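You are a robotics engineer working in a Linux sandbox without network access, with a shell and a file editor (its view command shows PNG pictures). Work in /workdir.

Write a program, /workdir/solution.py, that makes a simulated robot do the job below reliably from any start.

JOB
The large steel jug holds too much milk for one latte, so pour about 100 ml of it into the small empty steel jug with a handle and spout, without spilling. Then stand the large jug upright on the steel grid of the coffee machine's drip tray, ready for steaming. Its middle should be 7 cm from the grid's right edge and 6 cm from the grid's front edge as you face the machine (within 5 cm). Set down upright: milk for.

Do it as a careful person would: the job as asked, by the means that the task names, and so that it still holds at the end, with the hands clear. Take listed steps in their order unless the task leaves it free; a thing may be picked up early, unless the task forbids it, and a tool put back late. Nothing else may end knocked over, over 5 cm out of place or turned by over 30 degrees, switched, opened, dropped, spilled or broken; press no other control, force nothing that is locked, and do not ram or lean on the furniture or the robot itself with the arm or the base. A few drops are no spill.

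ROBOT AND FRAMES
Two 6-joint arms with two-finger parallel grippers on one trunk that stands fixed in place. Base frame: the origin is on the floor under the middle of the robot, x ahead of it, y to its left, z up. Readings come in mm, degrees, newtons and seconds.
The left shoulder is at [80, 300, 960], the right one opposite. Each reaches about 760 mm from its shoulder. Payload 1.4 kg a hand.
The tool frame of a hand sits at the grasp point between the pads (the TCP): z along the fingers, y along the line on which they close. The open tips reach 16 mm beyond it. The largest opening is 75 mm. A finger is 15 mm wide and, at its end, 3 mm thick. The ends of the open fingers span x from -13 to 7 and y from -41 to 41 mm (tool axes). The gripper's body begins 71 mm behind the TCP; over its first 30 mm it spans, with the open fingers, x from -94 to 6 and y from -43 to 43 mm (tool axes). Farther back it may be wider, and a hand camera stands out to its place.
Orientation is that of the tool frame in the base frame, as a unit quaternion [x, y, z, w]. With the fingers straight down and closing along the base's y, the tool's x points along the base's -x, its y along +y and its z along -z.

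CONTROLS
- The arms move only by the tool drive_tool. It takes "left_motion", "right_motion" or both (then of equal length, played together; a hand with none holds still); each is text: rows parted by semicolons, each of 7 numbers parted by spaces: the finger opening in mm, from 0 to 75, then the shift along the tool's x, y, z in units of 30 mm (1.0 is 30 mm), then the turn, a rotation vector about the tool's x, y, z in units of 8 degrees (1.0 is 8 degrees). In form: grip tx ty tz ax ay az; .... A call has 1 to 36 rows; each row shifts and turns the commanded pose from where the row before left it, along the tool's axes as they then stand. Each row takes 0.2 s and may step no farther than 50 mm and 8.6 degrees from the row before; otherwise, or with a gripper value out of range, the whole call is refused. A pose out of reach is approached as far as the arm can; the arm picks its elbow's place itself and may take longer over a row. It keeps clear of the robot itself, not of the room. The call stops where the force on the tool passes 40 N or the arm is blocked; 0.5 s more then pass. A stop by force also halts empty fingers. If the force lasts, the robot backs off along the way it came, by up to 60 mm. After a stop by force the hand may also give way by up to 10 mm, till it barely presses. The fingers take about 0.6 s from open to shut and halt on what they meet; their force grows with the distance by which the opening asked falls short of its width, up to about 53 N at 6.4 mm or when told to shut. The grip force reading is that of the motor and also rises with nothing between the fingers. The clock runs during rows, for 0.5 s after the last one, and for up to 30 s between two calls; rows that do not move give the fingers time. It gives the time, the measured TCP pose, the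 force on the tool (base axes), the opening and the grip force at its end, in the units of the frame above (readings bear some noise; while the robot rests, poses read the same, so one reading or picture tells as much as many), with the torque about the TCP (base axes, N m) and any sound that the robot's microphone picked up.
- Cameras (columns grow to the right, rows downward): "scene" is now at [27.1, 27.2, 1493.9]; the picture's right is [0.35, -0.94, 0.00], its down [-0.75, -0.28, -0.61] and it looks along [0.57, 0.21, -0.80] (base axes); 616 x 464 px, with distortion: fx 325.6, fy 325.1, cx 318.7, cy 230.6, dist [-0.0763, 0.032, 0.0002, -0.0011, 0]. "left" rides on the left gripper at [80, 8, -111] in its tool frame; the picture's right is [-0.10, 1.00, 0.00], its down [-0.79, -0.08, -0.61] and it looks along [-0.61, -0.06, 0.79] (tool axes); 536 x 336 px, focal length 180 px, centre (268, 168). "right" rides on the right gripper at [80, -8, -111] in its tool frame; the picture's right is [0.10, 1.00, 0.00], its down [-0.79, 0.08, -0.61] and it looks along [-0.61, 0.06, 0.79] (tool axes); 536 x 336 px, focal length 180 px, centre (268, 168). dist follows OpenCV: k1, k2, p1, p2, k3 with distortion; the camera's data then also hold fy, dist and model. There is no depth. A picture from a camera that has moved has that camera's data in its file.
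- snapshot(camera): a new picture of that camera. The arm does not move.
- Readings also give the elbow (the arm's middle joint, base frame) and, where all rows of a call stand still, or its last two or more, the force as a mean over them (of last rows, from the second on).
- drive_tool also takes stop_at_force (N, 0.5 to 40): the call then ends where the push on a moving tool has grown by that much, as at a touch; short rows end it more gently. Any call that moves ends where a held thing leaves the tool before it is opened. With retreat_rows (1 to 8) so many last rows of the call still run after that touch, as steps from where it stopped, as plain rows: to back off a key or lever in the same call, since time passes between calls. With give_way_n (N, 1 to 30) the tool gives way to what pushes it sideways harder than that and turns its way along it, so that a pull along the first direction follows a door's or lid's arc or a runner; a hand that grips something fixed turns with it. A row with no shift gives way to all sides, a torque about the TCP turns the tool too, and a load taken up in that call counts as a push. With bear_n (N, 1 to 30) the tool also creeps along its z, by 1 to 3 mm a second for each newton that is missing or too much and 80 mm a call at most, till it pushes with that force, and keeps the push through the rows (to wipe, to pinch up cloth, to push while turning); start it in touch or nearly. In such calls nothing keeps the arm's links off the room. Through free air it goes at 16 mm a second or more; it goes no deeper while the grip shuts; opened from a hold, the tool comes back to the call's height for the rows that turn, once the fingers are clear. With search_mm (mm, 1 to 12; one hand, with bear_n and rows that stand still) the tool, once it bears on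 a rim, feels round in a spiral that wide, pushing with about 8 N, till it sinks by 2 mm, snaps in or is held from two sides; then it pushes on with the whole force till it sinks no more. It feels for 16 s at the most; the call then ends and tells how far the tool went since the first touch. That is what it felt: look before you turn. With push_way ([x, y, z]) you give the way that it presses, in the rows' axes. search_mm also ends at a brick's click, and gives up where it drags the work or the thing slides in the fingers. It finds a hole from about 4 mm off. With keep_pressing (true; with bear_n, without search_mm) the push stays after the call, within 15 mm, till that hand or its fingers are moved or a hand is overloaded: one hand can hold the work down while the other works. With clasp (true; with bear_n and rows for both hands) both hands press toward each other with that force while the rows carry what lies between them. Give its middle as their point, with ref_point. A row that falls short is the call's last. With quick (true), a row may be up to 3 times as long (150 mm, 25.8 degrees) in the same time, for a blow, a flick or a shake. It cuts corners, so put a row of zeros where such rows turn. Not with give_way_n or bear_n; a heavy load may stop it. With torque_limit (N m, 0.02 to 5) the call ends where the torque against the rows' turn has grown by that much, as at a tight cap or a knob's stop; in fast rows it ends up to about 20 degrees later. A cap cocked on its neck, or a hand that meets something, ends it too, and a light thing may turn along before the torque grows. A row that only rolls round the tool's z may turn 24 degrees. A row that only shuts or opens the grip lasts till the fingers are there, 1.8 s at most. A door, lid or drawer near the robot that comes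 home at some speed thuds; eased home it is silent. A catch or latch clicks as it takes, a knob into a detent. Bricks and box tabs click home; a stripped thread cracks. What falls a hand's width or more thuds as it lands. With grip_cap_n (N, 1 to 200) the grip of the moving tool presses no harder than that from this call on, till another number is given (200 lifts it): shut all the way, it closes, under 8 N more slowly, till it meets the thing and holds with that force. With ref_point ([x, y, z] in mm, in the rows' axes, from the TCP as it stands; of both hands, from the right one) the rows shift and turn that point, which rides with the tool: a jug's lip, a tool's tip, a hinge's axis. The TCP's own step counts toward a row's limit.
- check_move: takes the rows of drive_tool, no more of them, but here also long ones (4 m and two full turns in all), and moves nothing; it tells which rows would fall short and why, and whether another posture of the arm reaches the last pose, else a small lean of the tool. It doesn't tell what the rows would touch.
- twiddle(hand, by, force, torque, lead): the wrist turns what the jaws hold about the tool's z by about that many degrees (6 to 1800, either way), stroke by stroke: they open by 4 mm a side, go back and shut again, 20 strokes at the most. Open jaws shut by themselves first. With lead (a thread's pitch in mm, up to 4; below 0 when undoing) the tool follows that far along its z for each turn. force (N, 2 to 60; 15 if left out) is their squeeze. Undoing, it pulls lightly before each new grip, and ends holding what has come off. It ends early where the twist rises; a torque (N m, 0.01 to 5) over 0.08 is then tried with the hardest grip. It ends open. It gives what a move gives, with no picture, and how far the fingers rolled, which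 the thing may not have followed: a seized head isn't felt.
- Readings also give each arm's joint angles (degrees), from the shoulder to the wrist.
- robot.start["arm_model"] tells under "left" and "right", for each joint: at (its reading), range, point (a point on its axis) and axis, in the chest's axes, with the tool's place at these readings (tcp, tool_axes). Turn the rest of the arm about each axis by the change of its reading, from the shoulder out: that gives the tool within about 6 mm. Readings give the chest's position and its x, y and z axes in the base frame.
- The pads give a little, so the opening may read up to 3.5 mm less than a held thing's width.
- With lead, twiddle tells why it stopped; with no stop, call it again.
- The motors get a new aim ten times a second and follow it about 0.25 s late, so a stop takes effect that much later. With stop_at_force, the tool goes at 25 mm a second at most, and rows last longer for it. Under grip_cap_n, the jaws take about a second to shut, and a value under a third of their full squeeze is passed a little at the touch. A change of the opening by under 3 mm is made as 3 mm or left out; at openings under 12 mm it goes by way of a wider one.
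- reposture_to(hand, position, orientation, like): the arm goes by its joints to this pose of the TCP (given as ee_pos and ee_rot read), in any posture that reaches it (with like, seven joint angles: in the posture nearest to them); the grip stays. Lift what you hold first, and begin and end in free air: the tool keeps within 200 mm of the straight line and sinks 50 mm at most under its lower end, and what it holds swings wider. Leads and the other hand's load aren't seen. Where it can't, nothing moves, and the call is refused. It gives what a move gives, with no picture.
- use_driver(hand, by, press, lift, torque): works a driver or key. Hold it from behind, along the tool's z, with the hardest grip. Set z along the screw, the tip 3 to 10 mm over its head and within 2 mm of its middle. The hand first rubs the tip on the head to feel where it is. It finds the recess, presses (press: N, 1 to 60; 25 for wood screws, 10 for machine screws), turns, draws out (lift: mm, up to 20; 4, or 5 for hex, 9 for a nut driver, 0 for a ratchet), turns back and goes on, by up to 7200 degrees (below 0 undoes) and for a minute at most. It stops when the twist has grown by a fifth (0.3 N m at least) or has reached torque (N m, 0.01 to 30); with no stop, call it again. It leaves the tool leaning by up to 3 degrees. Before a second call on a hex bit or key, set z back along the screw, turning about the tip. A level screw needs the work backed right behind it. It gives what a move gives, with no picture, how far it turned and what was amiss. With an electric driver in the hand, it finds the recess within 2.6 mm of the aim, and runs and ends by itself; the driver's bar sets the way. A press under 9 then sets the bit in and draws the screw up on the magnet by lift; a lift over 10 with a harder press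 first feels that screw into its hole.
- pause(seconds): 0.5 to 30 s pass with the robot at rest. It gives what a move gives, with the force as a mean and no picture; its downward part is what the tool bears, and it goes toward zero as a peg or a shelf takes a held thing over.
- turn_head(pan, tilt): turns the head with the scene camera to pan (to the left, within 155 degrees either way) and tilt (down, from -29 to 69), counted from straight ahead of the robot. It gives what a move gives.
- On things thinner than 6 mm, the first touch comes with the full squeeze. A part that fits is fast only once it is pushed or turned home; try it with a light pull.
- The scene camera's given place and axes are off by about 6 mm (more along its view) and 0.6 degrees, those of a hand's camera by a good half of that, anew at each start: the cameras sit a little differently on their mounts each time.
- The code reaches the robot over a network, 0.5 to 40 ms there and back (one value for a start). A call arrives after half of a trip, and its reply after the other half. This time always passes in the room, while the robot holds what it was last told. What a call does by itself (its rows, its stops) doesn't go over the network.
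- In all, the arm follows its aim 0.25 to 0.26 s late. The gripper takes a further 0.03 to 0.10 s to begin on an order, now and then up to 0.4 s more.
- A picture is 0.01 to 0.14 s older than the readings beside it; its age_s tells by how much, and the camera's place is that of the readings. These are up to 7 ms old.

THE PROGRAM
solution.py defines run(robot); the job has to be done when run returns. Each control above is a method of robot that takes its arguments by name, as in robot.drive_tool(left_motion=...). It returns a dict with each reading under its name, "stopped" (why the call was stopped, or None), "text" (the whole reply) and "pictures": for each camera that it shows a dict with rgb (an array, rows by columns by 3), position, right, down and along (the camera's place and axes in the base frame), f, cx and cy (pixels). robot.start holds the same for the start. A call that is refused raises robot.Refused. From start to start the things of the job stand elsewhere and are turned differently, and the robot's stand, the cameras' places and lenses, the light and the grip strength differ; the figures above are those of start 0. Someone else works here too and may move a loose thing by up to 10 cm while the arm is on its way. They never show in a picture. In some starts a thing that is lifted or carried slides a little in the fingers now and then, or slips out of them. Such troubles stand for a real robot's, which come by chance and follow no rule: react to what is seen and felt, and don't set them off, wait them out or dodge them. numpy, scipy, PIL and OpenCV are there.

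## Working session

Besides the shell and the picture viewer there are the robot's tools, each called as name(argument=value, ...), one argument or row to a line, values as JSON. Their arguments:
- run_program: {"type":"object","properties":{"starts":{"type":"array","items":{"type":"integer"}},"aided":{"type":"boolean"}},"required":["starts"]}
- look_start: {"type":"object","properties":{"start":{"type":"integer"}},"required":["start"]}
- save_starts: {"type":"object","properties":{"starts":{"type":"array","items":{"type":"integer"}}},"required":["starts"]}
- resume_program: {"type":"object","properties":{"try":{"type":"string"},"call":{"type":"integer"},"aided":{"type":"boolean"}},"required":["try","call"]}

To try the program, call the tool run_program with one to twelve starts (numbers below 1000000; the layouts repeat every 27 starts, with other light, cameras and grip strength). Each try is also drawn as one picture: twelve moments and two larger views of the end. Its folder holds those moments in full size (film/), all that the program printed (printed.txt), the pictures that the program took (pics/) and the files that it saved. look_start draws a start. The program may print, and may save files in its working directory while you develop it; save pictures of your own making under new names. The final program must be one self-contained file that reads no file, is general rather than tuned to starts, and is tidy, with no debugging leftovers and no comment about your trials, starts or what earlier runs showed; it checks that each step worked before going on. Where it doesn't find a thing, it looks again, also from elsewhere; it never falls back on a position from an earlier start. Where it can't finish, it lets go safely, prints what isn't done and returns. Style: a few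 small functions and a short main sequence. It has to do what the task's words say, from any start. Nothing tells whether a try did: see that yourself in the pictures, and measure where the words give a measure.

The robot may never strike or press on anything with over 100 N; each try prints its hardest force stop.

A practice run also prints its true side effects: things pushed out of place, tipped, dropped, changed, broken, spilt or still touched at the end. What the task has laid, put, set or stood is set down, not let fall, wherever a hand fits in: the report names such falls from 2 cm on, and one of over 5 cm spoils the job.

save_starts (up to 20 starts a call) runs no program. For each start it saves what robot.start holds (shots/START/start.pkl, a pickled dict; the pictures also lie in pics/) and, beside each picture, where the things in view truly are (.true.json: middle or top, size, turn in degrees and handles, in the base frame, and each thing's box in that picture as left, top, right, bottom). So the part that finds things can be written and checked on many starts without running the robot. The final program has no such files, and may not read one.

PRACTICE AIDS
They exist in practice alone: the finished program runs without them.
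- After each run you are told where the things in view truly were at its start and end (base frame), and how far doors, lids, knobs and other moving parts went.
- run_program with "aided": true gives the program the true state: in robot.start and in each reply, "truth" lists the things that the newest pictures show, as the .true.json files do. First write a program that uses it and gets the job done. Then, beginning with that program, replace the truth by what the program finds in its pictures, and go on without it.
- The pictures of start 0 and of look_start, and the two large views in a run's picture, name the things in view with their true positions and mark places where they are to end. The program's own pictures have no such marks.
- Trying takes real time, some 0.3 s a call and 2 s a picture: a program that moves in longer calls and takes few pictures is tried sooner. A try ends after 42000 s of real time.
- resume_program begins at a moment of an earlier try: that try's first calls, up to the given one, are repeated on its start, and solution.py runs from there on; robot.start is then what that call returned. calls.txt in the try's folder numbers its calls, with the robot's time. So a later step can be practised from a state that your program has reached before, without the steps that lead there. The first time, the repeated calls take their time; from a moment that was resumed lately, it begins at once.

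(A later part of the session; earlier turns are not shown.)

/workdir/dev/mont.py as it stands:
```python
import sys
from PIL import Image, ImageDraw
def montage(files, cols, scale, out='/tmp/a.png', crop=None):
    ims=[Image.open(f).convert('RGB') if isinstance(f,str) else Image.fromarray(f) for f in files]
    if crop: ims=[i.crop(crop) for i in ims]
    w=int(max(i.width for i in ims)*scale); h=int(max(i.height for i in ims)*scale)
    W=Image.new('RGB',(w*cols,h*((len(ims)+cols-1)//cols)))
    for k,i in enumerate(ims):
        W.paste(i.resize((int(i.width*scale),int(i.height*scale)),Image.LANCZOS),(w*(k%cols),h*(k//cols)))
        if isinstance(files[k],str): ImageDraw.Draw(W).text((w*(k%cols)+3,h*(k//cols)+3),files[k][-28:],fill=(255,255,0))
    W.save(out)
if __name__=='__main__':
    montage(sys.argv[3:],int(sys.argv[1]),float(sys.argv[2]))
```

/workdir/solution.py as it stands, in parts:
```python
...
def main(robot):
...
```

View /tmp/a.png

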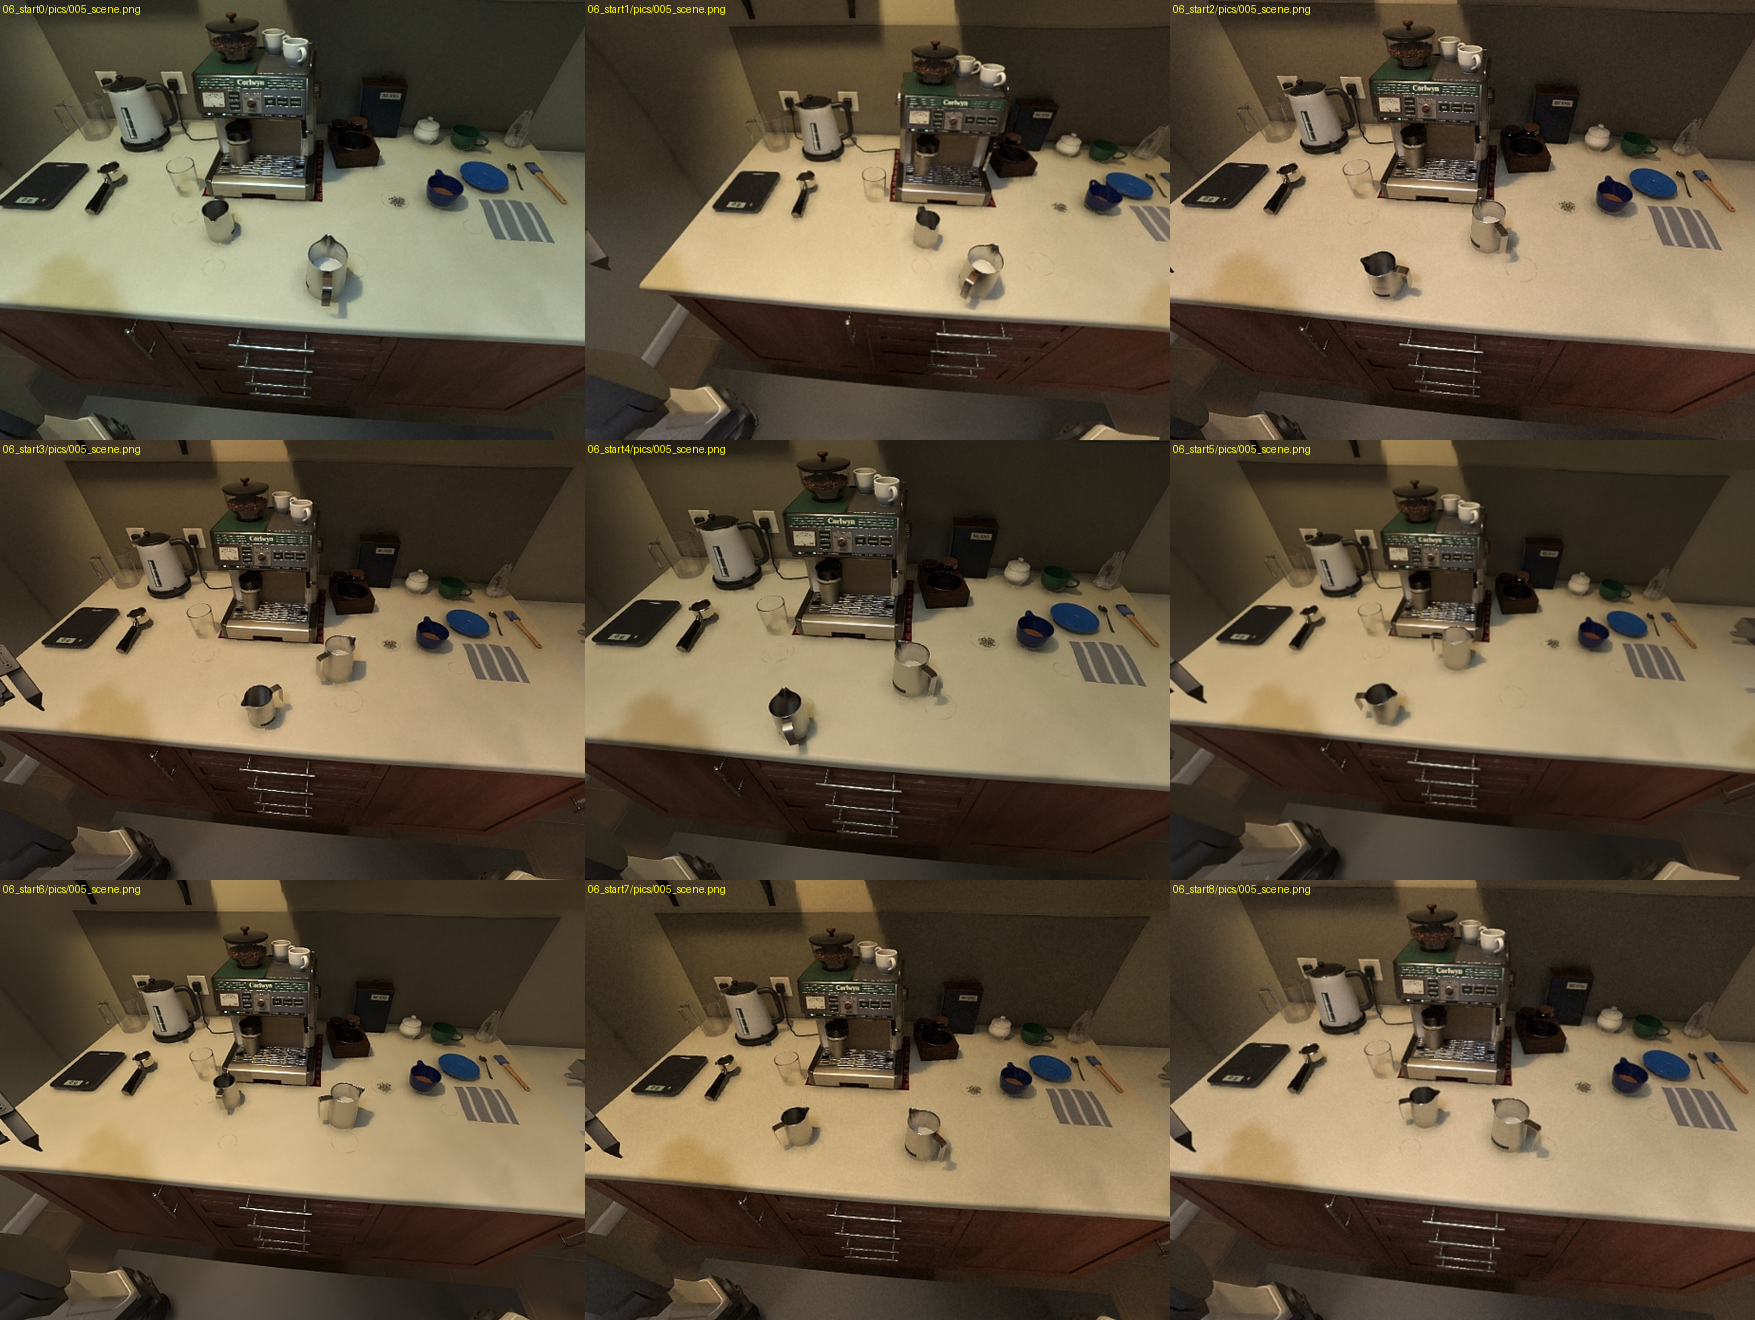

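```bash
cd /workdir/dev && ls ../runs/005_start0/pics ../runs/004_start14/pics ../runs/006_start0/pics | grep png | tr '\n' ' '; python mont.py 3 1.1 $(ls ../runs/005_start0/pics/*left.png ../runs/005_start0/pics/*right.png | sed -n '2,10p'); cat e3.py e2.py an2.py
```

```text
000_left.png 000_right.png 000_scene.png 003_left.png 005_left.png 008_left.png 010_left.png 012_left.png 014_left.png 015_scene.png 017_left.png 018_scene.png 020_left.png 021_scene.png 023_left.png 024_scene.png 026_scene.png 028_left.png 029_scene.png 031_left.png 032_scene.png 034_scene.png 036_left.png 037_scene.png 039_scene.png 041_left.png 042_scene.png 044_scene.png 046_left.png 047_scene.png 049_scene.png 051_left.png 052_scene.png 054_scene.png 056_left.png 057_scene.png 059_scene.png 061_scene.png 064_left.png 065_scene.png 000_left.png 000_right.png 000_scene.png 004_left.png 006_left.png 008_left.png 010_left.png 013_left.png 015_left.png 017_left.png 020_left.png 022_left.png 024_left.png 026_left.png 028_left.png 031_left.png 033_left.png 035_left.png 038_left.png 040_left.png 042_left.png 044_left.png 046_left.png 049_left.png 051_left.png 000_left.png 000_right.png 000_scene.png 005_scene.png 009_left.png 011_left.png 014_left.png 017_left.png 019_left.png 021_left.png 023_left.png 029_left.png 030_scene.png 034_scene.png 036_scene.png def shift(x=0,y=0,z=0): return pose(np.eye(3),[x,y,z])
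def jug_pose(t, off=13):
    Rz = rot(UP, t['yaw']); return pose(Rz, np.array([*t['centre'][:2], 900.0]) - off * Rz[:, 0])
def cam_view(J, az, p, roll, back, up, side=0):
    R = tool_axes(az, p, roll); c = J[:3, 3] + rot(UP, az) @ [-back, side, up]
    return pose(R, c - R @ [80, 8, -111])
def main(robot):
    L, R = Arm(robot, 'left'), Arm(robot, 'right')
    J = jug_pose(thing(robot.start, 'milk jug')); S = jug_pose(thing(robot.start, 'small milk jug'), 11)
    L.go(pose(tool_axes(0, 50), [330, 330, 1130]))
    for X, views in ((J, [(-60, 50, 0, 140, 150), (-75, 45, 0, 130, 165), (-30, 55, 0, 130, 165), (-10, 50, 0, 130, 165), (-45, 55, 0, 100, 190), (-45, 45, 100, 80, 230, 40), (-45, 45, 100, 50, 230, 40), (-45, 45, -100, 50, 230, -40), (-45, 45, 0, 150, 190), (-80, 40, 0, 190, 110), (-90, 30, 0, 190, 70), (-90, 40, 0, 200, 190)]),
                     (S, [(-20, 45, 0, 150, 190), (-45, 45, 0, 110, 150), (25, 45, 0, 110, 150), (0, 45, 0, 110, 150), (0, 45, 100, 60, 200, 40), (0, 45, 100, 40, 200, 30), (0, 45, -100, 40, 200, -30), (0, 45, 0, 110, 190), (-50, 35, 0, 180, 90), (-50, 35, 0, 200, 190)])):
        for v in views:
            T = cam_view(X, *v); m = margin('left', T); print(v, m, T[:3, 3].round())
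            if m > 1: L.go(T); snap(robot, 'left')
def shift(x=0,y=0,z=0): return pose(np.eye(3),[x,y,z])
def jug_pose(t, off=13):
    Rz = rot(UP, t['yaw']); return pose(Rz, np.array([*t['centre'][:2], 900.0]) - off * Rz[:, 0])
def tell(robot, cams=('scene',)):
    for c in cams:
        snap(robot, c)
        if c == 'scene':
            for t in LOG[-1]['r']['truth']:
                if 'jug' in t['name']: print('   ', t)
def main(robot):
    L, R = Arm(robot, 'left'), Arm(robot, 'right')
    J = jug_pose(thing(robot.start, 'milk jug')); S = jug_pose(thing(robot.start, 'small milk jug'), 11)
    L.go(pose(tool_axes(0, 50), [330, 330, 1130]))
    G = pose(tool_axes(-90, 25), [77, -8, 72])
    for v in [pose(tool_axes(-90, 50), [20, 60, 170]), pose(tool_axes(-90, 45), [60, 60, 140]), pose(tool_axes(-120, 50), [70, 70, 150])]:
        print(margin('left', J @ v))
        L.go(J @ v); tell(robot, ('left',))
    L.grip = 32
    L.go(J @ shift(y=60, z=30) @ G); tell(robot, ('left',))
    L.go(J @ shift(y=40) @ G); tell(robot, ('left',))
    L.go(J @ G, mm=10); tell(robot, ('left', 'scene'))
    L.grip = 0; L.hold(5); tell(robot, ('left', 'scene'))
    L.go(shift(z=30) @ L.aim, mm=8); tell(robot, ('left', 'scene'))
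    L.go(shift(z=90) @ L.aim, mm=10); tell(robot, ('left', 'scene'))
    L.hold(10); tell(robot)
    def pour(theta):
        Rj = rot(UP, 80) @ rot([0, 1, 0], -theta)
        lip = S[:3, 3] + rot(UP, 80) @ [10, 0, 0] + [0, 0, 90 + 22 + 110 * np.cos(np.radians(theta))**2]
        return pose(Rj, lip - Rj @ [-53, 0, 110]) @ G
    L.go(pour(0), mm=15, deg=3); tell(robot, ('left', 'scene'))
    last = 0
    for th in (25, 35, 42, 48, 54):
        print('theta', th, margin('left', pour(th)))
        L.follow([pour(a) for a in np.linspace(last, th, 10)[1:]]); last = th
        tell(robot, ('left', 'scene'))
        L.hold(10); tell(robot)
    L.follow([pour(a) for a in np.linspace(last, 0, 16)[1:]]); tell(robot, ('left', 'scene'))
    L.go(shift(z=120) @ J @ G, mm=15, deg=3); tell(robot)
    L.go(shift(z=0) @ J @ G, mm=8, deg=3); tell(robot)
    L.grip = 32; L.hold(4)
    L.go(J @ shift(y=50) @ G); tell(robot, ('left', 'scene'))
from vis0 import *
from mot import *
from mont import montage
L=[e for e in pickle.load(open('../runs/006_start0/log.pkl','rb')) if 'aim' in e]
def rect(cam,T,y,x0,x1,z0,z1,s=4,ax=0):
    X,Z=np.meshgrid(np.arange(x0,x1,1/s),np.arange(z0,z1,1/s),indexing='ij')
    P=np.stack([X,0*X+y,Z],-1) if ax==0 else np.stack([0*X+y,X,Z],-1)
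    uv=project(cam,apply(T,P)).astype(np.float32)
    im=cv2.remap(cam['rgb'],uv[...,0],uv[...,1],cv2.INTER_CUBIC); im=(255*(im/255.)**.55).astype(np.uint8)
    for x in range(x0,x1,10):
        cv2.putText(im,str(x),(0,(x-x0)*s),0,.4,(255,0,0))
        for z in range(z0,z1,10): cv2.circle(im,((z-z0)*s,(x-x0)*s),1 if x and z else 2,(255,0,0),-1)
    for z in range(z0,z1,20): cv2.putText(im,str(z),((z-z0)*s-10,12),0,.4,(255,0,0))
    return im
c=load('../runs/006_start0/pics/034_scene.png'); T=read_pose(L[-2]['r'],'right'); print(apply(np.linalg.inv(T),c['position']))
a=rect(c,T,0,-120,120,-200,40)
c=load('../runs/006_start0/pics/017_left.png'); T=read_pose(L[6]['r'],'left');print(apply(np.linalg.inv(T),c['position']))
b=rect(c,T,-37.5,-120,40,-100,40,6)
montage([a,b],2,1)
```

View /tmp/a.png

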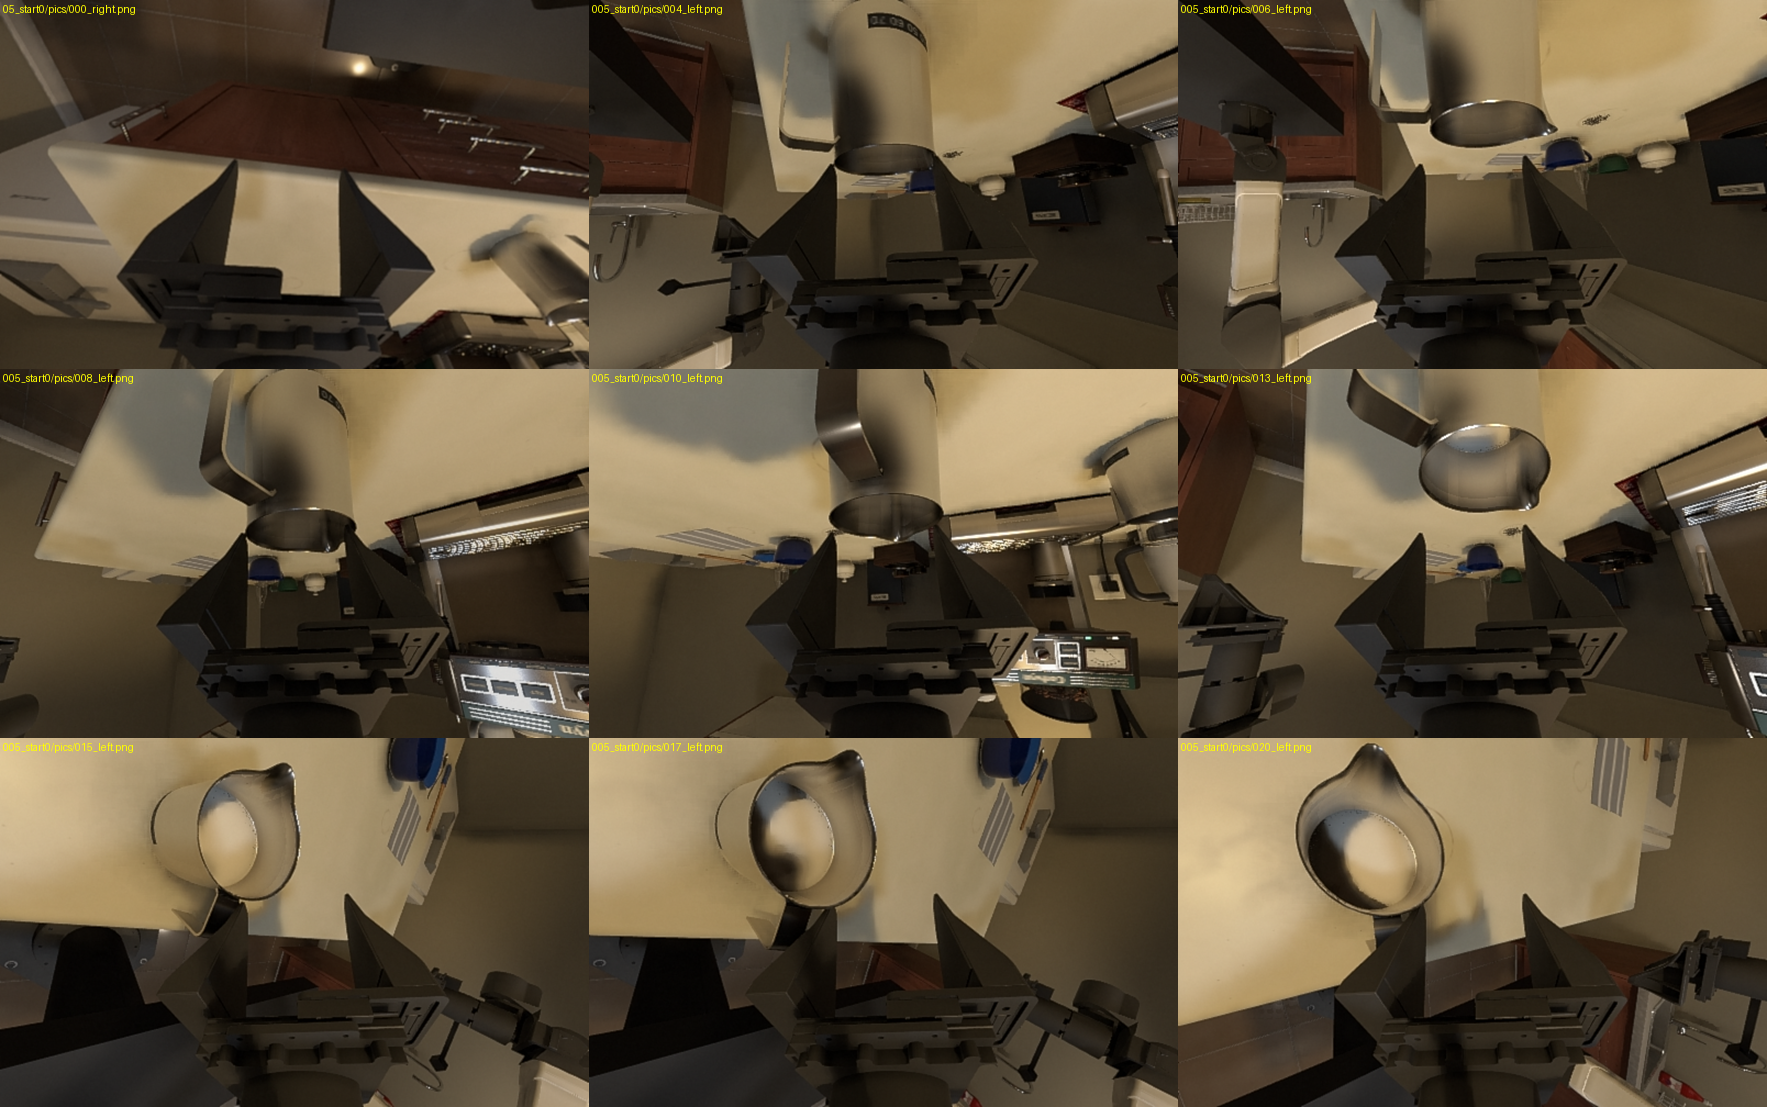

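```bash
cd /workdir/dev && cat > k.py <<'E'
import cv2
import numpy as np
from scipy.ndimage import gaussian_filter, map_coordinates
from scipy.spatial.transform import Rotation

# Lengths are in mm, angles in degrees, poses are 4 x 4 matrices in the base frame.
X, Y, Z = np.eye(3)
SIDE = {"left": 1, "right": -1}
JOINT_LOW = np.array([-148, -88, 25, -88, 2, -118.0])
JOINT_HIGH = np.array([173, 118, 175, 88, 178, 118.0])
JOINT_SPRING = np.array([80, 80, 80, 10, 10, 10.0])  # N m per radian
UPPER_ARM, FOREARM, FOREARM_BEND = 264.0, np.hypot(245, 60), np.degrees(np.arctan2(60, 245))
COUNTER = 900.0


# ---------------------------------------------------------------- geometry

def shift(x=0.0, y=0.0, z=0.0):
    offset = np.stack(np.broadcast_arrays(x, y, z), -1)
    pose = np.tile(np.eye(4), offset.shape[:-1] + (1, 1))
    pose[..., :3, 3] = offset
    return pose


def spin(vector):
    """The pose that turns by a rotation vector, or a stack of them."""
    vector = np.radians(np.asarray(vector, float))
    pose = np.tile(np.eye(4), vector.shape[:-1] + (1, 1))
    pose[..., :3, :3] = Rotation.from_rotvec(vector.reshape(-1, 3)).as_matrix().reshape(vector.shape + (3,))
    return pose


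def turn(axis, angle):
    return spin(np.multiply.outer(angle, axis))


def apply(pose, points):
    return np.asarray(points) @ pose[..., :3, :3].swapaxes(-1, -2) + pose[..., None, :3, 3]


def inverse(pose):
    return np.linalg.inv(pose)


def tool_axes(azimuth, pitch=0.0, roll=0.0):
    """Fingers pointing toward the azimuth, pitched down from level; roll 0 has the camera beneath."""
    return turn(Z, azimuth) @ turn(Y, 90.0 + pitch) @ turn(Z, roll)


def step(start, end):
    """Shift and rotation vector from one pose to another, in the axes of the first."""
    change = inverse(start) @ end
    return change[:3, 3], np.degrees(Rotation.from_matrix(change[:3, :3]).as_rotvec())


def line(start, end, mm=20.0, degrees=5.0):
    """Poses along the straight way, without the first."""
    offset, angle = step(start, end)
    count = int(max(np.linalg.norm(offset) / mm, np.linalg.norm(angle) / degrees)) + 1
    share = np.arange(1, count + 1)[:, None] / count
    return start @ shift(*(share * offset).T) @ spin(share * angle)


# ---------------------------------------------------------------- arm model

def joints(hand, pose):
    """Joint angles for tool poses; a pose beyond reach gets a stretched elbow."""
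    side = SIDE[hand]
    wrist = pose[..., :3, 3] - 166.4 * pose[..., :3, 2] - 44.0 * pose[..., :3, 0] - [60, 300 * side, 960]
    azimuth = np.degrees(np.arctan2(wrist[..., 1], wrist[..., 0]))
    axes = turn(Z, -azimuth) @ pose
    yaw = np.degrees(np.arcsin(np.clip(axes[..., 1, 2], -1, 1)))
    pitch = np.arctan2(-axes[..., 2, 2], axes[..., 0, 2])
    sin, cos = np.sin(pitch), np.cos(pitch)
    roll = np.degrees(np.arctan2(sin * axes[..., 0, 1] + cos * axes[..., 2, 1],
                                 -sin * axes[..., 0, 0] - cos * axes[..., 2, 0]))
    out, up = np.hypot(wrist[..., 0], wrist[..., 1]) - 20 - 74 * cos, wrist[..., 2] + 74 * sin
    span = np.hypot(out, up)
    inner = np.clip((span ** 2 + UPPER_ARM ** 2 - FOREARM ** 2) / (2 * span * UPPER_ARM), -1, 1)
    outer = np.clip((span ** 2 - UPPER_ARM ** 2 - FOREARM ** 2) / (2 * UPPER_ARM * FOREARM), -1, 1)
    shoulder = np.degrees(np.arctan2(out, up) - np.arccos(inner))
    elbow = np.degrees(np.arccos(outer)) + FOREARM_BEND
    return np.stack([-side * azimuth, shoulder, elbow, np.degrees(pitch) + 90 - shoulder - elbow,
                     90 + side * yaw, -side * roll], -1)


def chain(hand, angles):
    """Tool pose, and each joint's place and axis, for joint angles."""
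    side = SIDE[hand]
    links = [((60, 300 * side, 960), -side * Z, 0), ((20, 0, 0), Y, 0), ((0, 0, UPPER_ARM), Y, 90),
             ((245, 0, 60), Y, 0), ((74, 0, 0), side * Z, 90), ((0, 0, 0), -side * X, 0)]
    pose, places, axes = np.eye(4), [], []
    for index, (offset, axis, zero) in enumerate(links):
        pose = pose @ shift(*offset) @ turn(axis, angles[..., index] - zero)
        places.append(pose[..., :3, 3])
        axes.append(pose[..., :3, :3] @ axis)
    return pose @ turn(Y, 90.0) @ shift(44, 0, 166.4), np.stack(places, -2), np.stack(axes, -2)


def sag(hand, angles, weight, centre):
    """How far the soft joints give under a weight (N) whose centre is given in the tool frame."""
    tool, places, axes = chain(hand, angles)
    torque = (np.cross(apply(tool, [centre]) - places, -Z) * axes).sum(-1) / 1000
    return np.degrees(np.asarray(weight)[..., None] * torque / JOINT_SPRING)


def slack(angles):
    """Degrees left to the nearest joint limit."""
    return np.minimum(angles - JOINT_LOW, JOINT_HIGH - angles).min(-1)
E
cat > m.py <<'E'
from k import *


# ---------------------------------------------------------------- moving an arm

class Interrupted(Exception):
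    """A move ended before its last row."""


class Arm:
    """Drives one arm to wanted poses, aiming off by what its soft joints give."""

    def __init__(self, robot, hand):
        self.robot, self.hand, self.reply = robot, hand, robot.start
        self.aim = self.want = self.at
        self.trim = np.zeros(6)
        self.opening, self.weight, self.centre = 75.0, 0.0, np.zeros(3)

    @property
    def at(self):
        pose = shift(*self.reply[self.hand + "_ee_pos"])
        pose[:3, :3] = Rotation.from_quat(self.reply[self.hand + "_ee_rot"]).as_matrix()
        return pose

    def follow(self, poses, weight=None, rest=2, **limits):
        """Goes through the poses, a row each, while the borne weight changes to the one given."""
        weights = np.linspace(self.weight, self.weight if weight is None else weight, len(poses) + 1)[1:]
        angles = joints(self.hand, np.array(poses))
        angles = angles - sag(self.hand, angles, weights, self.centre) + self.trim
        rows, last = [], self.aim
        for aim in chain(self.hand, np.clip(angles, JOINT_LOW + 1, JOINT_HIGH - 1))[0]:
            rows += list(line(last, aim, 45, 8.2))
            last = aim
        rows += [last] * rest
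        self.want, self.weight = poses[-1], weights[-1]
        for first in range(0, len(rows), 36):
            self.send(rows[first:first + 36], limits)

    def send(self, aims, limits):
        rows = []
        for aim in aims:
            offset, angle = step(self.aim, aim)
            rows.append(" ".join(f"{value:.5f}" for value in [self.opening, *offset / 30, *angle / 8]))
            self.aim = aim
        self.reply = self.robot.drive_tool(**{self.hand + "_motion": ";".join(rows)}, **limits)
        short = [key for key in self.reply if "out of reach" in key]
        if self.reply["stopped"] or short:
            self.want, self.trim = self.at, np.zeros(6)
            angles = joints(self.hand, self.want)
            self.aim = chain(self.hand, angles - sag(self.hand, angles, self.weight, self.centre))[0]
            raise Interrupted(self.reply["stopped"] or short[0])

    def go(self, pose, mm=20.0, degrees=5.0, **options):
        self.follow(line(self.want, pose, mm, degrees), **options)

    def swing(self, pose, degrees=5.0):
        """Goes to the pose by the shortest way of the joints."""
        start, end = joints(self.hand, self.want), joints(self.hand, pose)
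        count = int(np.abs(end - start).max() / degrees) + 2
        self.follow(chain(self.hand, np.linspace(start, end, count)[1:])[0])

    def settle(self, mm=2.0, tries=4):
        """Trims the aim until the readings agree with the wanted pose."""
        for _ in range(tries):
            offset, angle = step(self.at, self.want)
            if np.linalg.norm(offset) < mm and np.linalg.norm(angle) < mm / 2:
                return
            self.trim += 0.8 * (joints(self.hand, self.want) - joints(self.hand, self.at))
            self.follow([self.want], rest=1)

    def grip(self, opening):
        self.opening = opening
        self.follow([self.want], rest=4)

    def park(self):
        side = SIDE[self.hand]
        self.swing(shift(225, 535 * side, 1130) @ tool_axes(55 * side, 55))
E
cat > dbg.py <<'E'
from m import *
import pickle, time
np.set_printoptions(suppress=True, linewidth=200, precision=1)
LOG = []
class Spy:
    def __init__(s, robot): s.robot = robot; s.start = robot.start; s.Refused = robot.Refused; s.last = robot.start
    def __getattr__(s, name):
        def call(**kw):
            r = getattr(s.robot, name)(**kw); s.last = r
            LOG.append(dict(call=name, kw=kw, r={k: v for k, v in r.items() if k != 'pictures'}))
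            return r
        return call
def thing(r, name):
    t = [t for t in r['truth'] if t['name'] == name]
    return t[0] if t else None
def true_jug(r, name='milk jug', off=10.5):
    t = thing(r, name)
    return shift(*t['centre'][:2], COUNTER) @ turn(Z, t['yaw']) @ shift(-off)
def show(arm, tag=''):
    d = arm.at[:3, 3] - arm.want[:3, 3]; a = np.degrees(Rotation.from_matrix(arm.at[:3, :3] @ arm.want[:3, :3].T).as_rotvec())
    print(tag, len(LOG), 't', arm.reply['clock'], 'off', d, a, 'trim', arm.trim, 'open', arm.reply[arm.hand + '_opening'])
def snap(robot, cam): return robot.snapshot(camera=cam)['pictures'][cam]
def run(robot):
    try: main(Spy(robot))
    finally: pickle.dump(LOG, open('log.pkl', 'wb'))
E
cat > mk.sh <<'E'
#!/bin/bash
cd /workdir/dev; cat "$@" | grep -v -E "^from (k|m|v|p|j|dbg) import" > ../solution.py
E
python - <<'E'
from k import *
import kin,mot
rng=np.random.default_rng(0)
for h in SIDE:
    q=rng.uniform(JOINT_LOW*.5+[0,0,30,0,5,0],JOINT_HIGH*.6,(5,6)); T,P,A=chain(h,q)
    print(np.abs(joints(h,T)-q).max(), np.abs(mot.chain(h,q[0])[0]-T[0]).max(), np.abs(mot.chain(h,q[0])[2]-A[0]).max(), sag(h,q,np.ones(5)*4,np.array([50,0,0.])).round(1)[0])
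E
```

```text
8.526512829121202e-14 3.552713678800501e-14 1.6653345369377348e-16 [ 0.   0.1  0.2  0.1 -2.   0.4]
1.2789769243681803e-13 5.684341886080802e-14 2.220446049250313e-16 [ 0.   1.2  1.1  5.6 -0.3  0.9]
```

```bash
cd /workdir/dev && cat > v.py <<'E'
from k import *


# ---------------------------------------------------------------- seeing

def project(picture, points):
    seen = (points - picture["position"]) @ np.array([picture["right"], picture["down"], picture["along"]]).T
    depth = np.maximum(seen[..., 2], 1.0)
    x, y = seen[..., 0] / depth, seen[..., 1] / depth
    if picture.get("dist") is not None:
        k1, k2, p1, p2, k3 = picture["dist"]
        r2 = np.minimum(x * x + y * y, 2.0)
        gain = 1 + r2 * (k1 + r2 * (k2 + r2 * k3))
        x, y = x * gain + 2 * p1 * x * y + p2 * (r2 + 2 * x * x), y * gain + p1 * (r2 + 2 * y * y) + 2 * p2 * x * y
    return np.stack([picture["cx"] + picture["f"] * x, picture["cy"] + picture.get("fy", picture["f"]) * y], -1)


def ring(radius, azimuth, height):
    azimuth = np.radians(azimuth)
    return np.stack(np.broadcast_arrays(radius * np.cos(azimuth), radius * np.sin(azimuth), height), -1)


def wall_radius(height):
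    return np.interp(height, [6, 50, 95], [44.0, 41.3, 39.3])


def jug_curves(eye):
    """The edges of the large jug as seen from a point; its frame has x toward the handle, z up from the base."""
    around = np.r_[-180:-140:3.0, -140:140:7.0, 140:181:3.0]
    spout = np.exp(-((180 - np.abs(around)) / 17.4) ** 3)
    curves = [ring(41.2 + 14.5 * spout, around, 105.2 + 4.1 * spout)]
    facing, height = np.degrees(np.arctan2(eye[1], eye[0])), np.linspace(6, 95, 16)
    half = np.degrees(np.arccos(np.clip((wall_radius(height) - 0.053 * (eye[2] - height)) / np.hypot(*eye[:2]), -1, 1)))
    curves += [ring(wall_radius(height), facing + side * half, height) for side in (1, -1)]
    curves.append(ring(43.3, facing + np.linspace(-0.9, 0.9, 20) * half[0], 1.5))
    bend = np.linspace(0, np.pi / 2, 4)
    profile = np.r_[np.linspace([42, 0, 97], [64.5, 0, 96.4], 8),
                    np.c_[67.6 + 8.5 * np.sin(bend), 0 * bend, 87.9 + 8.5 * np.cos(bend)],
                    np.linspace([76.1, 0, 84], [72.4, 0, 27], 12)]
    return curves + [profile + 8.9 * Y, profile - 8.9 * Y, np.linspace([72.4, -6, 27], [72.4, 6, 27], 4)]


def outline(picture, jug):
    """The visible edge points of a jug in its own frame, and the direction of each edge in the picture."""
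    eye = apply(inverse(jug), [picture["position"]])[0]
    curves = jug_curves(eye)
    points, tangents = np.vstack(curves), np.vstack([np.gradient(curve, axis=0) for curve in curves])
    pixels = project(picture, apply(jug, points))
    along = project(picture, apply(jug, points + 0.1 * tangents)) - pixels
    toward = (eye - points) / np.linalg.norm(eye - points, axis=1)[:, None]
    ray = points[:, None] + toward[:, None] * np.arange(6, 130, 4)[:, None]
    covered = (np.hypot(ray[..., 0], ray[..., 1]) < 42.5 - 0.06 * ray[..., 2]) & (ray[..., 2] > 0) & (ray[..., 2] < 103)
    under_spout = (points[:, 0] < -30) & (points[:, 2] > 45) & (points[:, 2] < 100)
    inside = (pixels > 2).all(1) & (pixels < np.array(picture["rgb"].shape[1::-1]) - 3).all(1)
    keep = inside & ~covered.any(1) & ~under_spout
    return points[keep], np.arctan2(along[keep, 0], -along[keep, 1])


def edge_maps(picture, sigma=1.0, floor=0.06):
    """How strongly an edge or a thin line runs through each pixel, for twelve directions of its normal."""
    grey = np.log(picture["rgb"].astype(np.float32).mean(2) + 12)
    gx, gy, gxx, gxy, gyy = (gaussian_filter(grey, sigma, order=o) for o in [(0, 1), (1, 0), (0, 2), (1, 1), (2, 0)])
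    angle = np.arange(12, dtype=np.float32)[:, None, None] * np.float32(np.pi / 12)
    c, s = np.cos(angle), np.sin(angle)
    strength = sigma * np.hypot(c * gx + s * gy, sigma * (c * c * gxx + 2 * c * s * gxy + s * s * gyy))
    strength /= strength + floor
    return strength - 0.6 * np.roll(strength, 6, 0)


def nudged(jug, change, centre=(0, 0, 70.0)):
    """The pose moved by a shift and a turn about the jug's middle, both in base axes."""
    middle = apply(jug, [centre])[0]
    return shift(*(middle + change[..., :3]).T) @ spin(change[..., 3:]) @ shift(*-middle) @ jug


def fit_jug(picture, guess, spread):
    """The jug's pose that fits the picture's edges best, searched within a spread of shifts and turns."""
    edges, random = edge_maps(picture), np.random.default_rng(0)
    mean, covariance = np.zeros(6), np.diag(np.square(spread, dtype=float))
    for index, blur in enumerate([4, 3, 3, 2, 2, 2, 1.5, 1.5, 1, 1, 1, 0.5, 0.5, 0, 0, 0]):
        soft = gaussian_filter(edges, (0, blur, blur))
        points, normals = outline(picture, nudged(guess, mean))
        changes = random.multivariate_normal(mean, covariance, 3000 if index < 2 else 600)
        pixels = project(picture, apply(nudged(guess, changes), points))
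        layer = np.round(normals * 12 / np.pi) % 12 + 0 * pixels[..., 0]
        scores = map_coordinates(soft, [layer, pixels[..., 1], pixels[..., 0]], order=1).mean(1)
        best = changes[np.argsort(-scores)[:40]]
        mean, covariance = best.mean(0), 1.3 * np.cov(best.T) + np.diag(np.square(spread)) * 1e-4
    return nudged(guess, mean), scores.max()
E
cat > e5.py <<'E'
def handle_grasp(side, slant):
    """side +1: the jug is on the tool's right"""
    return shift(51 / np.cos(np.radians(slant)), 0, 96) @ tool_axes(-side * (90 - slant), 0, -side * 90.0) @ shift(z=-2)
def rel(A, B):
    D = inverse(A) @ B
    return apply(D, [[0, 0, 70.]])[0] - [0, 0, 70], np.degrees(Rotation.from_matrix(D[:3, :3]).as_rotvec())
def tj(robot):
    for t in robot.last['truth']:
        if 'jug' in t['name']: print('    ', t['name'], t['centre'], t['yaw'], t['tilt'])
def main(robot):
    L, R = Arm(robot, 'left'), Arm(robot, 'right')
    J0 = true_jug(robot.start); S = true_jug(robot.start, 'small milk jug', 9)
    L.park(); R.park(); robot.turn_head(pan=5, tilt=45); snap(robot, 'scene')
    G = handle_grasp(1, 10)
    look = shift(z=80) @ J0 @ G @ shift(30, 0, -70)
    L.opening = 45
    L.swing(shift(z=80) @ look); L.go(look); L.settle(); show(L, 'look')
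    J, sc = fit_jug(snap(robot, 'left'), J0, [8, 8, 8, 3, 3, 5]); print(rel(J0, J), sc)
    def flat(J): 
        p = apply(J, [[51, 0, 96.]])[0]
        return shift(*p) @ turn(Z, np.degrees(np.arctan2(J[1, 0], J[0, 0]))) @ shift(-51, 0, -96)
    L.go(flat(J) @ G @ shift(z=-45)); L.settle(); show(L, 'pre')
    J, sc = fit_jug(snap(robot, 'left'), J, [3, 3, 3, 2, 2, 2]); print(rel(J0, J), sc)
    L.go(flat(J) @ G, mm=8); L.settle(); show(L, 'at')
    J2, sc = fit_jug(snap(robot, 'left'), J, [3, 3, 3, 2, 2, 2]); print(rel(J0, J2), sc); snap(robot, 'scene'); tj(robot)
    L.grip(0); show(L, 'shut')
    def inhand():
        J2, sc = fit_jug(snap(robot, 'left'), L.at @ inverse(G), [3, 3, 3, 2, 2, 2]); print('   in hand', rel(L.at @ inverse(G), J2), sc); snap(robot, 'scene'); tj(robot)
    inhand()
    L.centre = apply(inverse(G), [[3, 0, 40.]])[0]
    L.go(shift(z=15) @ L.want, mm=2, weight=4.3); show(L, 'lift'); L.settle(); show(L); inhand()
    L.go(shift(z=110) @ L.want, mm=12); show(L, 'up'); L.settle(); show(L); inhand()
    for p, az in [((330, 60, 1100), 80), ((280, 60, 1170), 60)]:
        T = shift(*p) @ turn(Z, az) @ G; print(slack(joints('left', line(L.want, T))).min())
        if slack(joints('left', line(L.want, T))).min() > 2:
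            L.go(T, mm=15, degrees=3); L.settle(); show(L, 'meas'); robot.turn_head(pan=5, tilt=50); inhand()
    robot.turn_head(pan=5, tilt=45)
    az = 80
    def pour(theta):
        return shift(*S[:3, 3]) @ turn(Z, az) @ shift(12, 0, 90 + 20 + 110 * np.cos(np.radians(theta)) ** 2) @ turn(Y, -theta) @ shift(55.7, 0, -109) @ G
    print([round(slack(joints('left', pour(t)))) for t in (0, 30, 50, 70)])
    L.go(pour(0.), mm=15, degrees=3); L.settle(); show(L, 'over'); inhand()
    last = 0
    for th in (30, 40, 44, 48, 52, 55):
        L.follow([pour(a) for a in np.linspace(last, th, 2 + int((th - last) / 2))[1:]]); last = th
        show(L, 'theta %d' % th); snap(robot, 'scene'); L.settle(3); inhand()
    L.follow([pour(a) for a in np.linspace(last, 0, 16)[1:]]); show(L, 'back'); inhand()
    L.go(shift(330, 60, 1100) @ turn(Z, 80.) @ G, mm=15, degrees=3); L.settle(); robot.turn_head(pan=5, tilt=50); inhand(); robot.turn_head(pan=5, tilt=45)
    P = shift(788, 128, 961) @ turn(Z, 100.) @ G
    L.go(shift(-170, 0, 60) @ P, mm=15, degrees=3); L.go(shift(-150, 0, 25) @ P, mm=15); L.settle(); inhand()
    L.go(shift(0, 0, 25) @ P, mm=10); L.settle(); show(L, 'above'); inhand()
    L.go(P, mm=3); show(L, 'down'); L.go(shift(z=-3) @ P, mm=.5, weight=0); show(L, 'unloaded'); inhand()
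    L.grip(45); show(L); L.go(L.want @ shift(z=-70), mm=10); snap(robot, 'left'); L.go(shift(-80, 0, 80) @ L.want); L.park(); snap(robot, 'scene'); tj(robot)
E
./mk.sh k.py m.py v.py dbg.py e5.py; cd ..; python -c "import solution"
```

```text
(no output)
```

run_program(
  starts=[22],
  aided=true,
)

```text
start 22: the program ran to its end; ended at 128 s after 107 calls; force stops 0; side effects: none; picture: runs/007_start22/film.png
truly, at the start (base frame, mm): milk jug middle [571.0, 6.0, 955.0], turned 68.0 degrees; small milk jug middle [483.0, 317.0, 945.0], turned 11.0 degrees; brewing spot top [792.0, 122.0, 961.0], turned -90.0 degrees; top coffee cabinet drawer middle [555.0, 100.0, 771.0], slid to 0.0 (shut 0.0, open 475.0)
truly, at the end (base frame, mm): milk jug middle [764.0, 136.0, 1016.0], turned 97.0 degrees; small milk jug middle [483.0, 317.0, 945.0], turned 11.0 degrees
truly, parts that move: top coffee cabinet drawer slides from 0 (shut) to 475 (open) mm: 0 at the start, 0 to 0 on the way, 0 at the end; two-cup button slides from 0 (shut) to 2 (open) mm: -0 at the start, -0 to -0 on the way, -0 at the end; one-cup button slides from 0 (shut) to 2 (open) mm: -0 at the start, -0 to -0 on the way, -0 at the end; program button slides from 0 (shut) to 2 (open) mm: -0 at the start, -0 to -0 on the way, -0 at the end; steam wand turns from 0 (shut) to 45 (open) degrees: -0 at the start, -0 to -0 on the way, -0 at the end; dose dial turns from 0 (shut) to 60 (open) degrees: 60 at the start, 60 to 60 on the way, 60 at the end; grind button slides from 0 (shut) to 2 (open) mm: -0 at the start, -0 to -0 on the way, -0 at the end; power button slides from 0 (shut) to 2 (open) mm: -0 at the start, -0 to -0 on the way, -0 at the end
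off [-0.2  0.9  2.5] [ 0.1 -0.3 -0. ] trim [ 0.3 -1.   0.3 -0.6  0.6 -0.4] open 2.8
   in hand (array([ 3.1, -1.5,  3.5]), array([-0.6, -1.1, -1.1])) 0.4288504
     milk jug [478.0, 418.0, 1091.0] 84.0 46
     small milk jug [483.0, 317.0, 945.0] 11.0 0
theta 48 63 t 74.5 off [-0.9 -0.2  2.1] [ 0.2 -0.4  0. ] trim [ 0.3 -1.   0.3 -0.6  0.6 -0.4] open 2.8
   in hand (array([ 3.9, -2.4,  3.6]), array([ 0.3, -0.7, -1.8])) 0.4141973
     milk jug [477.0, 417.0, 1089.0] 84.0 50
     small milk jug [483.0, 317.0, 945.0] 11.0 0
theta 52 67 t 76.5 off [-0.5 -0.5  3.4] [ 0.1 -0.3 -0.1] trim [ 0.3 -1.   0.3 -0.6  0.6 -0.4] open 2.8
   in hand (array([ 4.8, -2.6,  3.7]), array([ 1.7, -0.5, -2.9])) 0.40862128
     milk jug [477.0, 415.0, 1088.0] 85.0 54
     small milk jug [483.0, 317.0, 945.0] 11.0 0
theta 55 74 t 81.2 off [ 0.2  0.3 -0.3] [-0.  -0.  -0.1] trim [ 0.3 -0.2  0.7 -0.3  0.5 -0.5] open 2.8
   in hand (array([ 2.5, -1.8,  3.5]), array([-0.6, -1.2, -1.3])) 0.41535673
     milk jug [477.0, 414.0, 1085.0] 85.0 57
     small milk jug [483.0, 317.0, 945.0] 11.0 0
back 78 t 85.7 off [ 0.1 -4.   6.2] [ 0.9 -0.5 -0.3] trim [ 0.3 -0.2  0.7 -0.3  0.5 -0.5] open 2.8
   in hand (array([ 3.6, -1.3,  4.1]), array([-0.6, -1.1, -1.3])) 0.4027958
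     milk jug [475.0, 391.0, 1081.0] 80.0 5
     small milk jug [483.0, 317.0, 945.0] 11.0 0
   in hand (array([ 3.1, -1.8,  4. ]), array([-1. , -1.2, -0.8])) 0.41745096
     milk jug [313.0, 70.0, 1168.0] 81.0 4
     small milk jug [483.0, 317.0, 945.0] 11.0 0
   in hand (array([4. , 4.7, 3.9]), array([-0.8, -1.1,  1.1])) 0.37535584
     milk jug [613.0, 135.0, 1053.0] 96.0 4
     small milk jug [483.0, 317.0, 945.0] 11.0 0
above 95 t 110.5 off [ 0.9  0.8 -0.7] [-0.1  0.1 -0.1] trim [-0.1  0.7  0.6  0.9 -0.2 -0. ] open 2.8
   in hand (array([5.1, 3.7, 3.5]), array([0.9, 0.7, 5.8])) 0.43723583
     milk jug [765.0, 135.0, 1049.0] 96.0 3
     small milk jug [483.0, 317.0, 945.0] 11.0 0
down 98 t 113.8 off [0.7 1.  1.3] [-0.1  0.5 -0.1] trim [-0.1  0.7  0.6  0.9 -0.2 -0. ] open 2.8
unloaded 99 t 116.1 off [ 0.9  1.  -7.8] [0.5 1.7 0.1] trim [-0.1  0.7  0.6  0.9 -0.2 -0. ] open 2.8
   in hand (array([4.7, 5.1, 4.5]), array([-1.1, -0.1,  4.9])) 0.41759583
     milk jug [763.0, 136.0, 1017.0] 96.0 2
     small milk jug [483.0, 317.0, 945.0] 11.0 0
 102 t 118.5 off [ 1.3  0.5 -9.8] [ 0.4  1.8 -0.2] trim [-0.1  0.7  0.6  0.9 -0.2 -0. ] open 44.6
     milk jug [764.0, 136.0, 1016.0] 97.0 0
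     small milk jug [483.0, 317.0, 945.0] 11.0 0
```

```bash
cd /workdir/dev && head -42 ../runs/007_start22/printed.txt | grep -v small; ls ../runs/007_start22/pics | grep png | tr '\n' ' '; python mont.py 4 0.75 $(ls ../runs/007_start22/pics/*scene.png | sed -n '3,22p')
```

```text
look 7 t 15.0 off [0.7 0.1 1.8] [-0.4 -0.3 -0.2] trim [ 0.2  0.2  0.2 -0.   0.4  0.2] open 45.1
(array([  7.3,  -9.7, -12.6]), array([ 5.6, -0.9, -2.8])) 0.41832018
pre 10 t 18.6 off [-0.1  0.6  1.8] [-0.3 -0.3  0.3] trim [-0.4  0.5 -0.9  0.1 -0.4  0.1] open 45.1
(array([  8.8, -12.7, -12.4]), array([ 2.5, -0.6, -1.6])) 0.3315371
at 14 t 23.2 off [ 0.8 -0.6  1.6] [-0.2 -0.3 -0.1] trim [-0.1  0.8 -0.7  1.1  0.5 -0.2] open 45.1
(array([ 10.9, -15.2,  -9.8]), array([ 3.6, -0.7, -3.2])) 0.38662422
     milk jug [572.0, 6.0, 955.0] 67.0 0
shut 17 t 25.6 off [ 1.4 -0.1 -0.5] [-0.2  0.1  0. ] trim [-0.1  0.8 -0.7  1.1  0.5 -0.2] open 2.8
   in hand (array([ 2.7, -1.4,  4.1]), array([ 1.1, -1.1, -2.1])) 0.38978633
     milk jug [573.0, 6.0, 957.0] 67.0 3
lift 20 t 28.6 off [  2.    0.4 -13.2] [0.  1.2 0.3] trim [-0.1  0.8 -0.7  1.1  0.5 -0.2] open 2.8
 23 t 31.5 off [ 0.4  0.5 -0.4] [0.4 0.4 0. ] trim [-0.2 -1.1 -0.2 -0.6 -0.  -0.1] open 2.8
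   in hand (array([ 2.9, -2.2,  3.4]), array([ 0.4, -0.7, -1.5])) 0.38293487
     milk jug [574.0, 7.0, 968.0] 67.0 3
up 26 t 34.9 off [-1.8  3.2 -0. ] [ 0.1 -0.2  0. ] trim [-0.2 -1.1 -0.2 -0.6 -0.  -0.1] open 2.8
 30 t 38.7 off [-0.7 -0.1  2.2] [-0.   0.  -0.1] trim [ 0.2  0.5 -1.  -0.   0.3  0.5] open 2.8
   in hand (array([ 3. , -1.2,  3.7]), array([-1.1, -0.7,  0.5])) 0.36786595
     milk jug [573.0, 8.0, 1081.0] 67.0 4
28.000000000000014
meas 35 t 46.0 off [ 0.2 -0.2  0.7] [ 0.1 -0.1  0. ] trim [-0.2 -0.2  0.4  0.1 -0.3 -0.1] open 2.8
   in hand (array([ 3.3, -1.9,  3.9]), array([-0.8, -1. , -1. ])) 0.41801298
     milk jug [314.0, 69.0, 1168.0] 80.0 3
28.000000000000014
meas 41 t 52.0 off [-0.   0.6 -0.6] [0.2 0.2 0.2] trim [-0.4 -0.  -0.9 -0.1 -0.2  0.4] open 2.8
   in hand (array([ 3.4, -1.6,  3.6]), array([-0.3, -0.4, -0.7])) 0.4186393
     milk jug [269.0, 67.0, 1237.0] 60.0 4
[28, 47, 43, 38]
over 46 t 61.1 off [-1.6 -0.9  0.6] [-0.1  0.  -0.3] trim [-0.4 -0.  -0.9 -0.1 -0.2  0.4] open 2.8
   in hand (array([ 3.3, -1.6,  3.8]), array([-0.5, -1.4, -1.1])) 0.40728456
     milk jug [473.0, 392.0, 1076.0] 80.0 4
theta 30 49 t 65.8 off [ 0.6  6.1 -1.3] [-1.   0.5 -0. ] trim [-0.4 -0.  -0.9 -0.1 -0.2  0.4] open 2.8
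   in hand (array([ 3.7, -2. ,  3.8]), array([-0. , -1.2, -1.9])) 0.4312338
     milk jug [479.0, 415.0, 1093.0] 82.0 32
theta 40 55 t 70.3 off [-0.1 -0.3  2.5] [ 0.3 -0.2  0.1] trim [ 0.3 -1.   0.3 -0.6  0.6 -0.4] open 2.8
000_left.png 000_right.png 000_scene.png 005_scene.png 010_left.png 014_left.png 019_left.png 020_scene.png 022_left.png 023_scene.png 029_left.png 030_scene.png 037_left.png 038_scene.png 044_left.png 045_scene.png 051_left.png 052_scene.png 056_left.png 057_scene.png 059_scene.png 062_left.png 063_scene.png 065_scene.png 066_left.png 067_scene.png 069_scene.png 070_left.png 071_scene.png 073_scene.png 074_left.png 075_scene.png 077_scene.png 081_left.png 082_scene.png 084_scene.png 085_left.png 086_scene.png 088_left.png 089_scene.png 094_left.png 095_scene.png 102_left.png 103_scene.png 108_left.png 109_scene.png 112_left.png 113_scene.png 116_left.png 120_scene.png 
```

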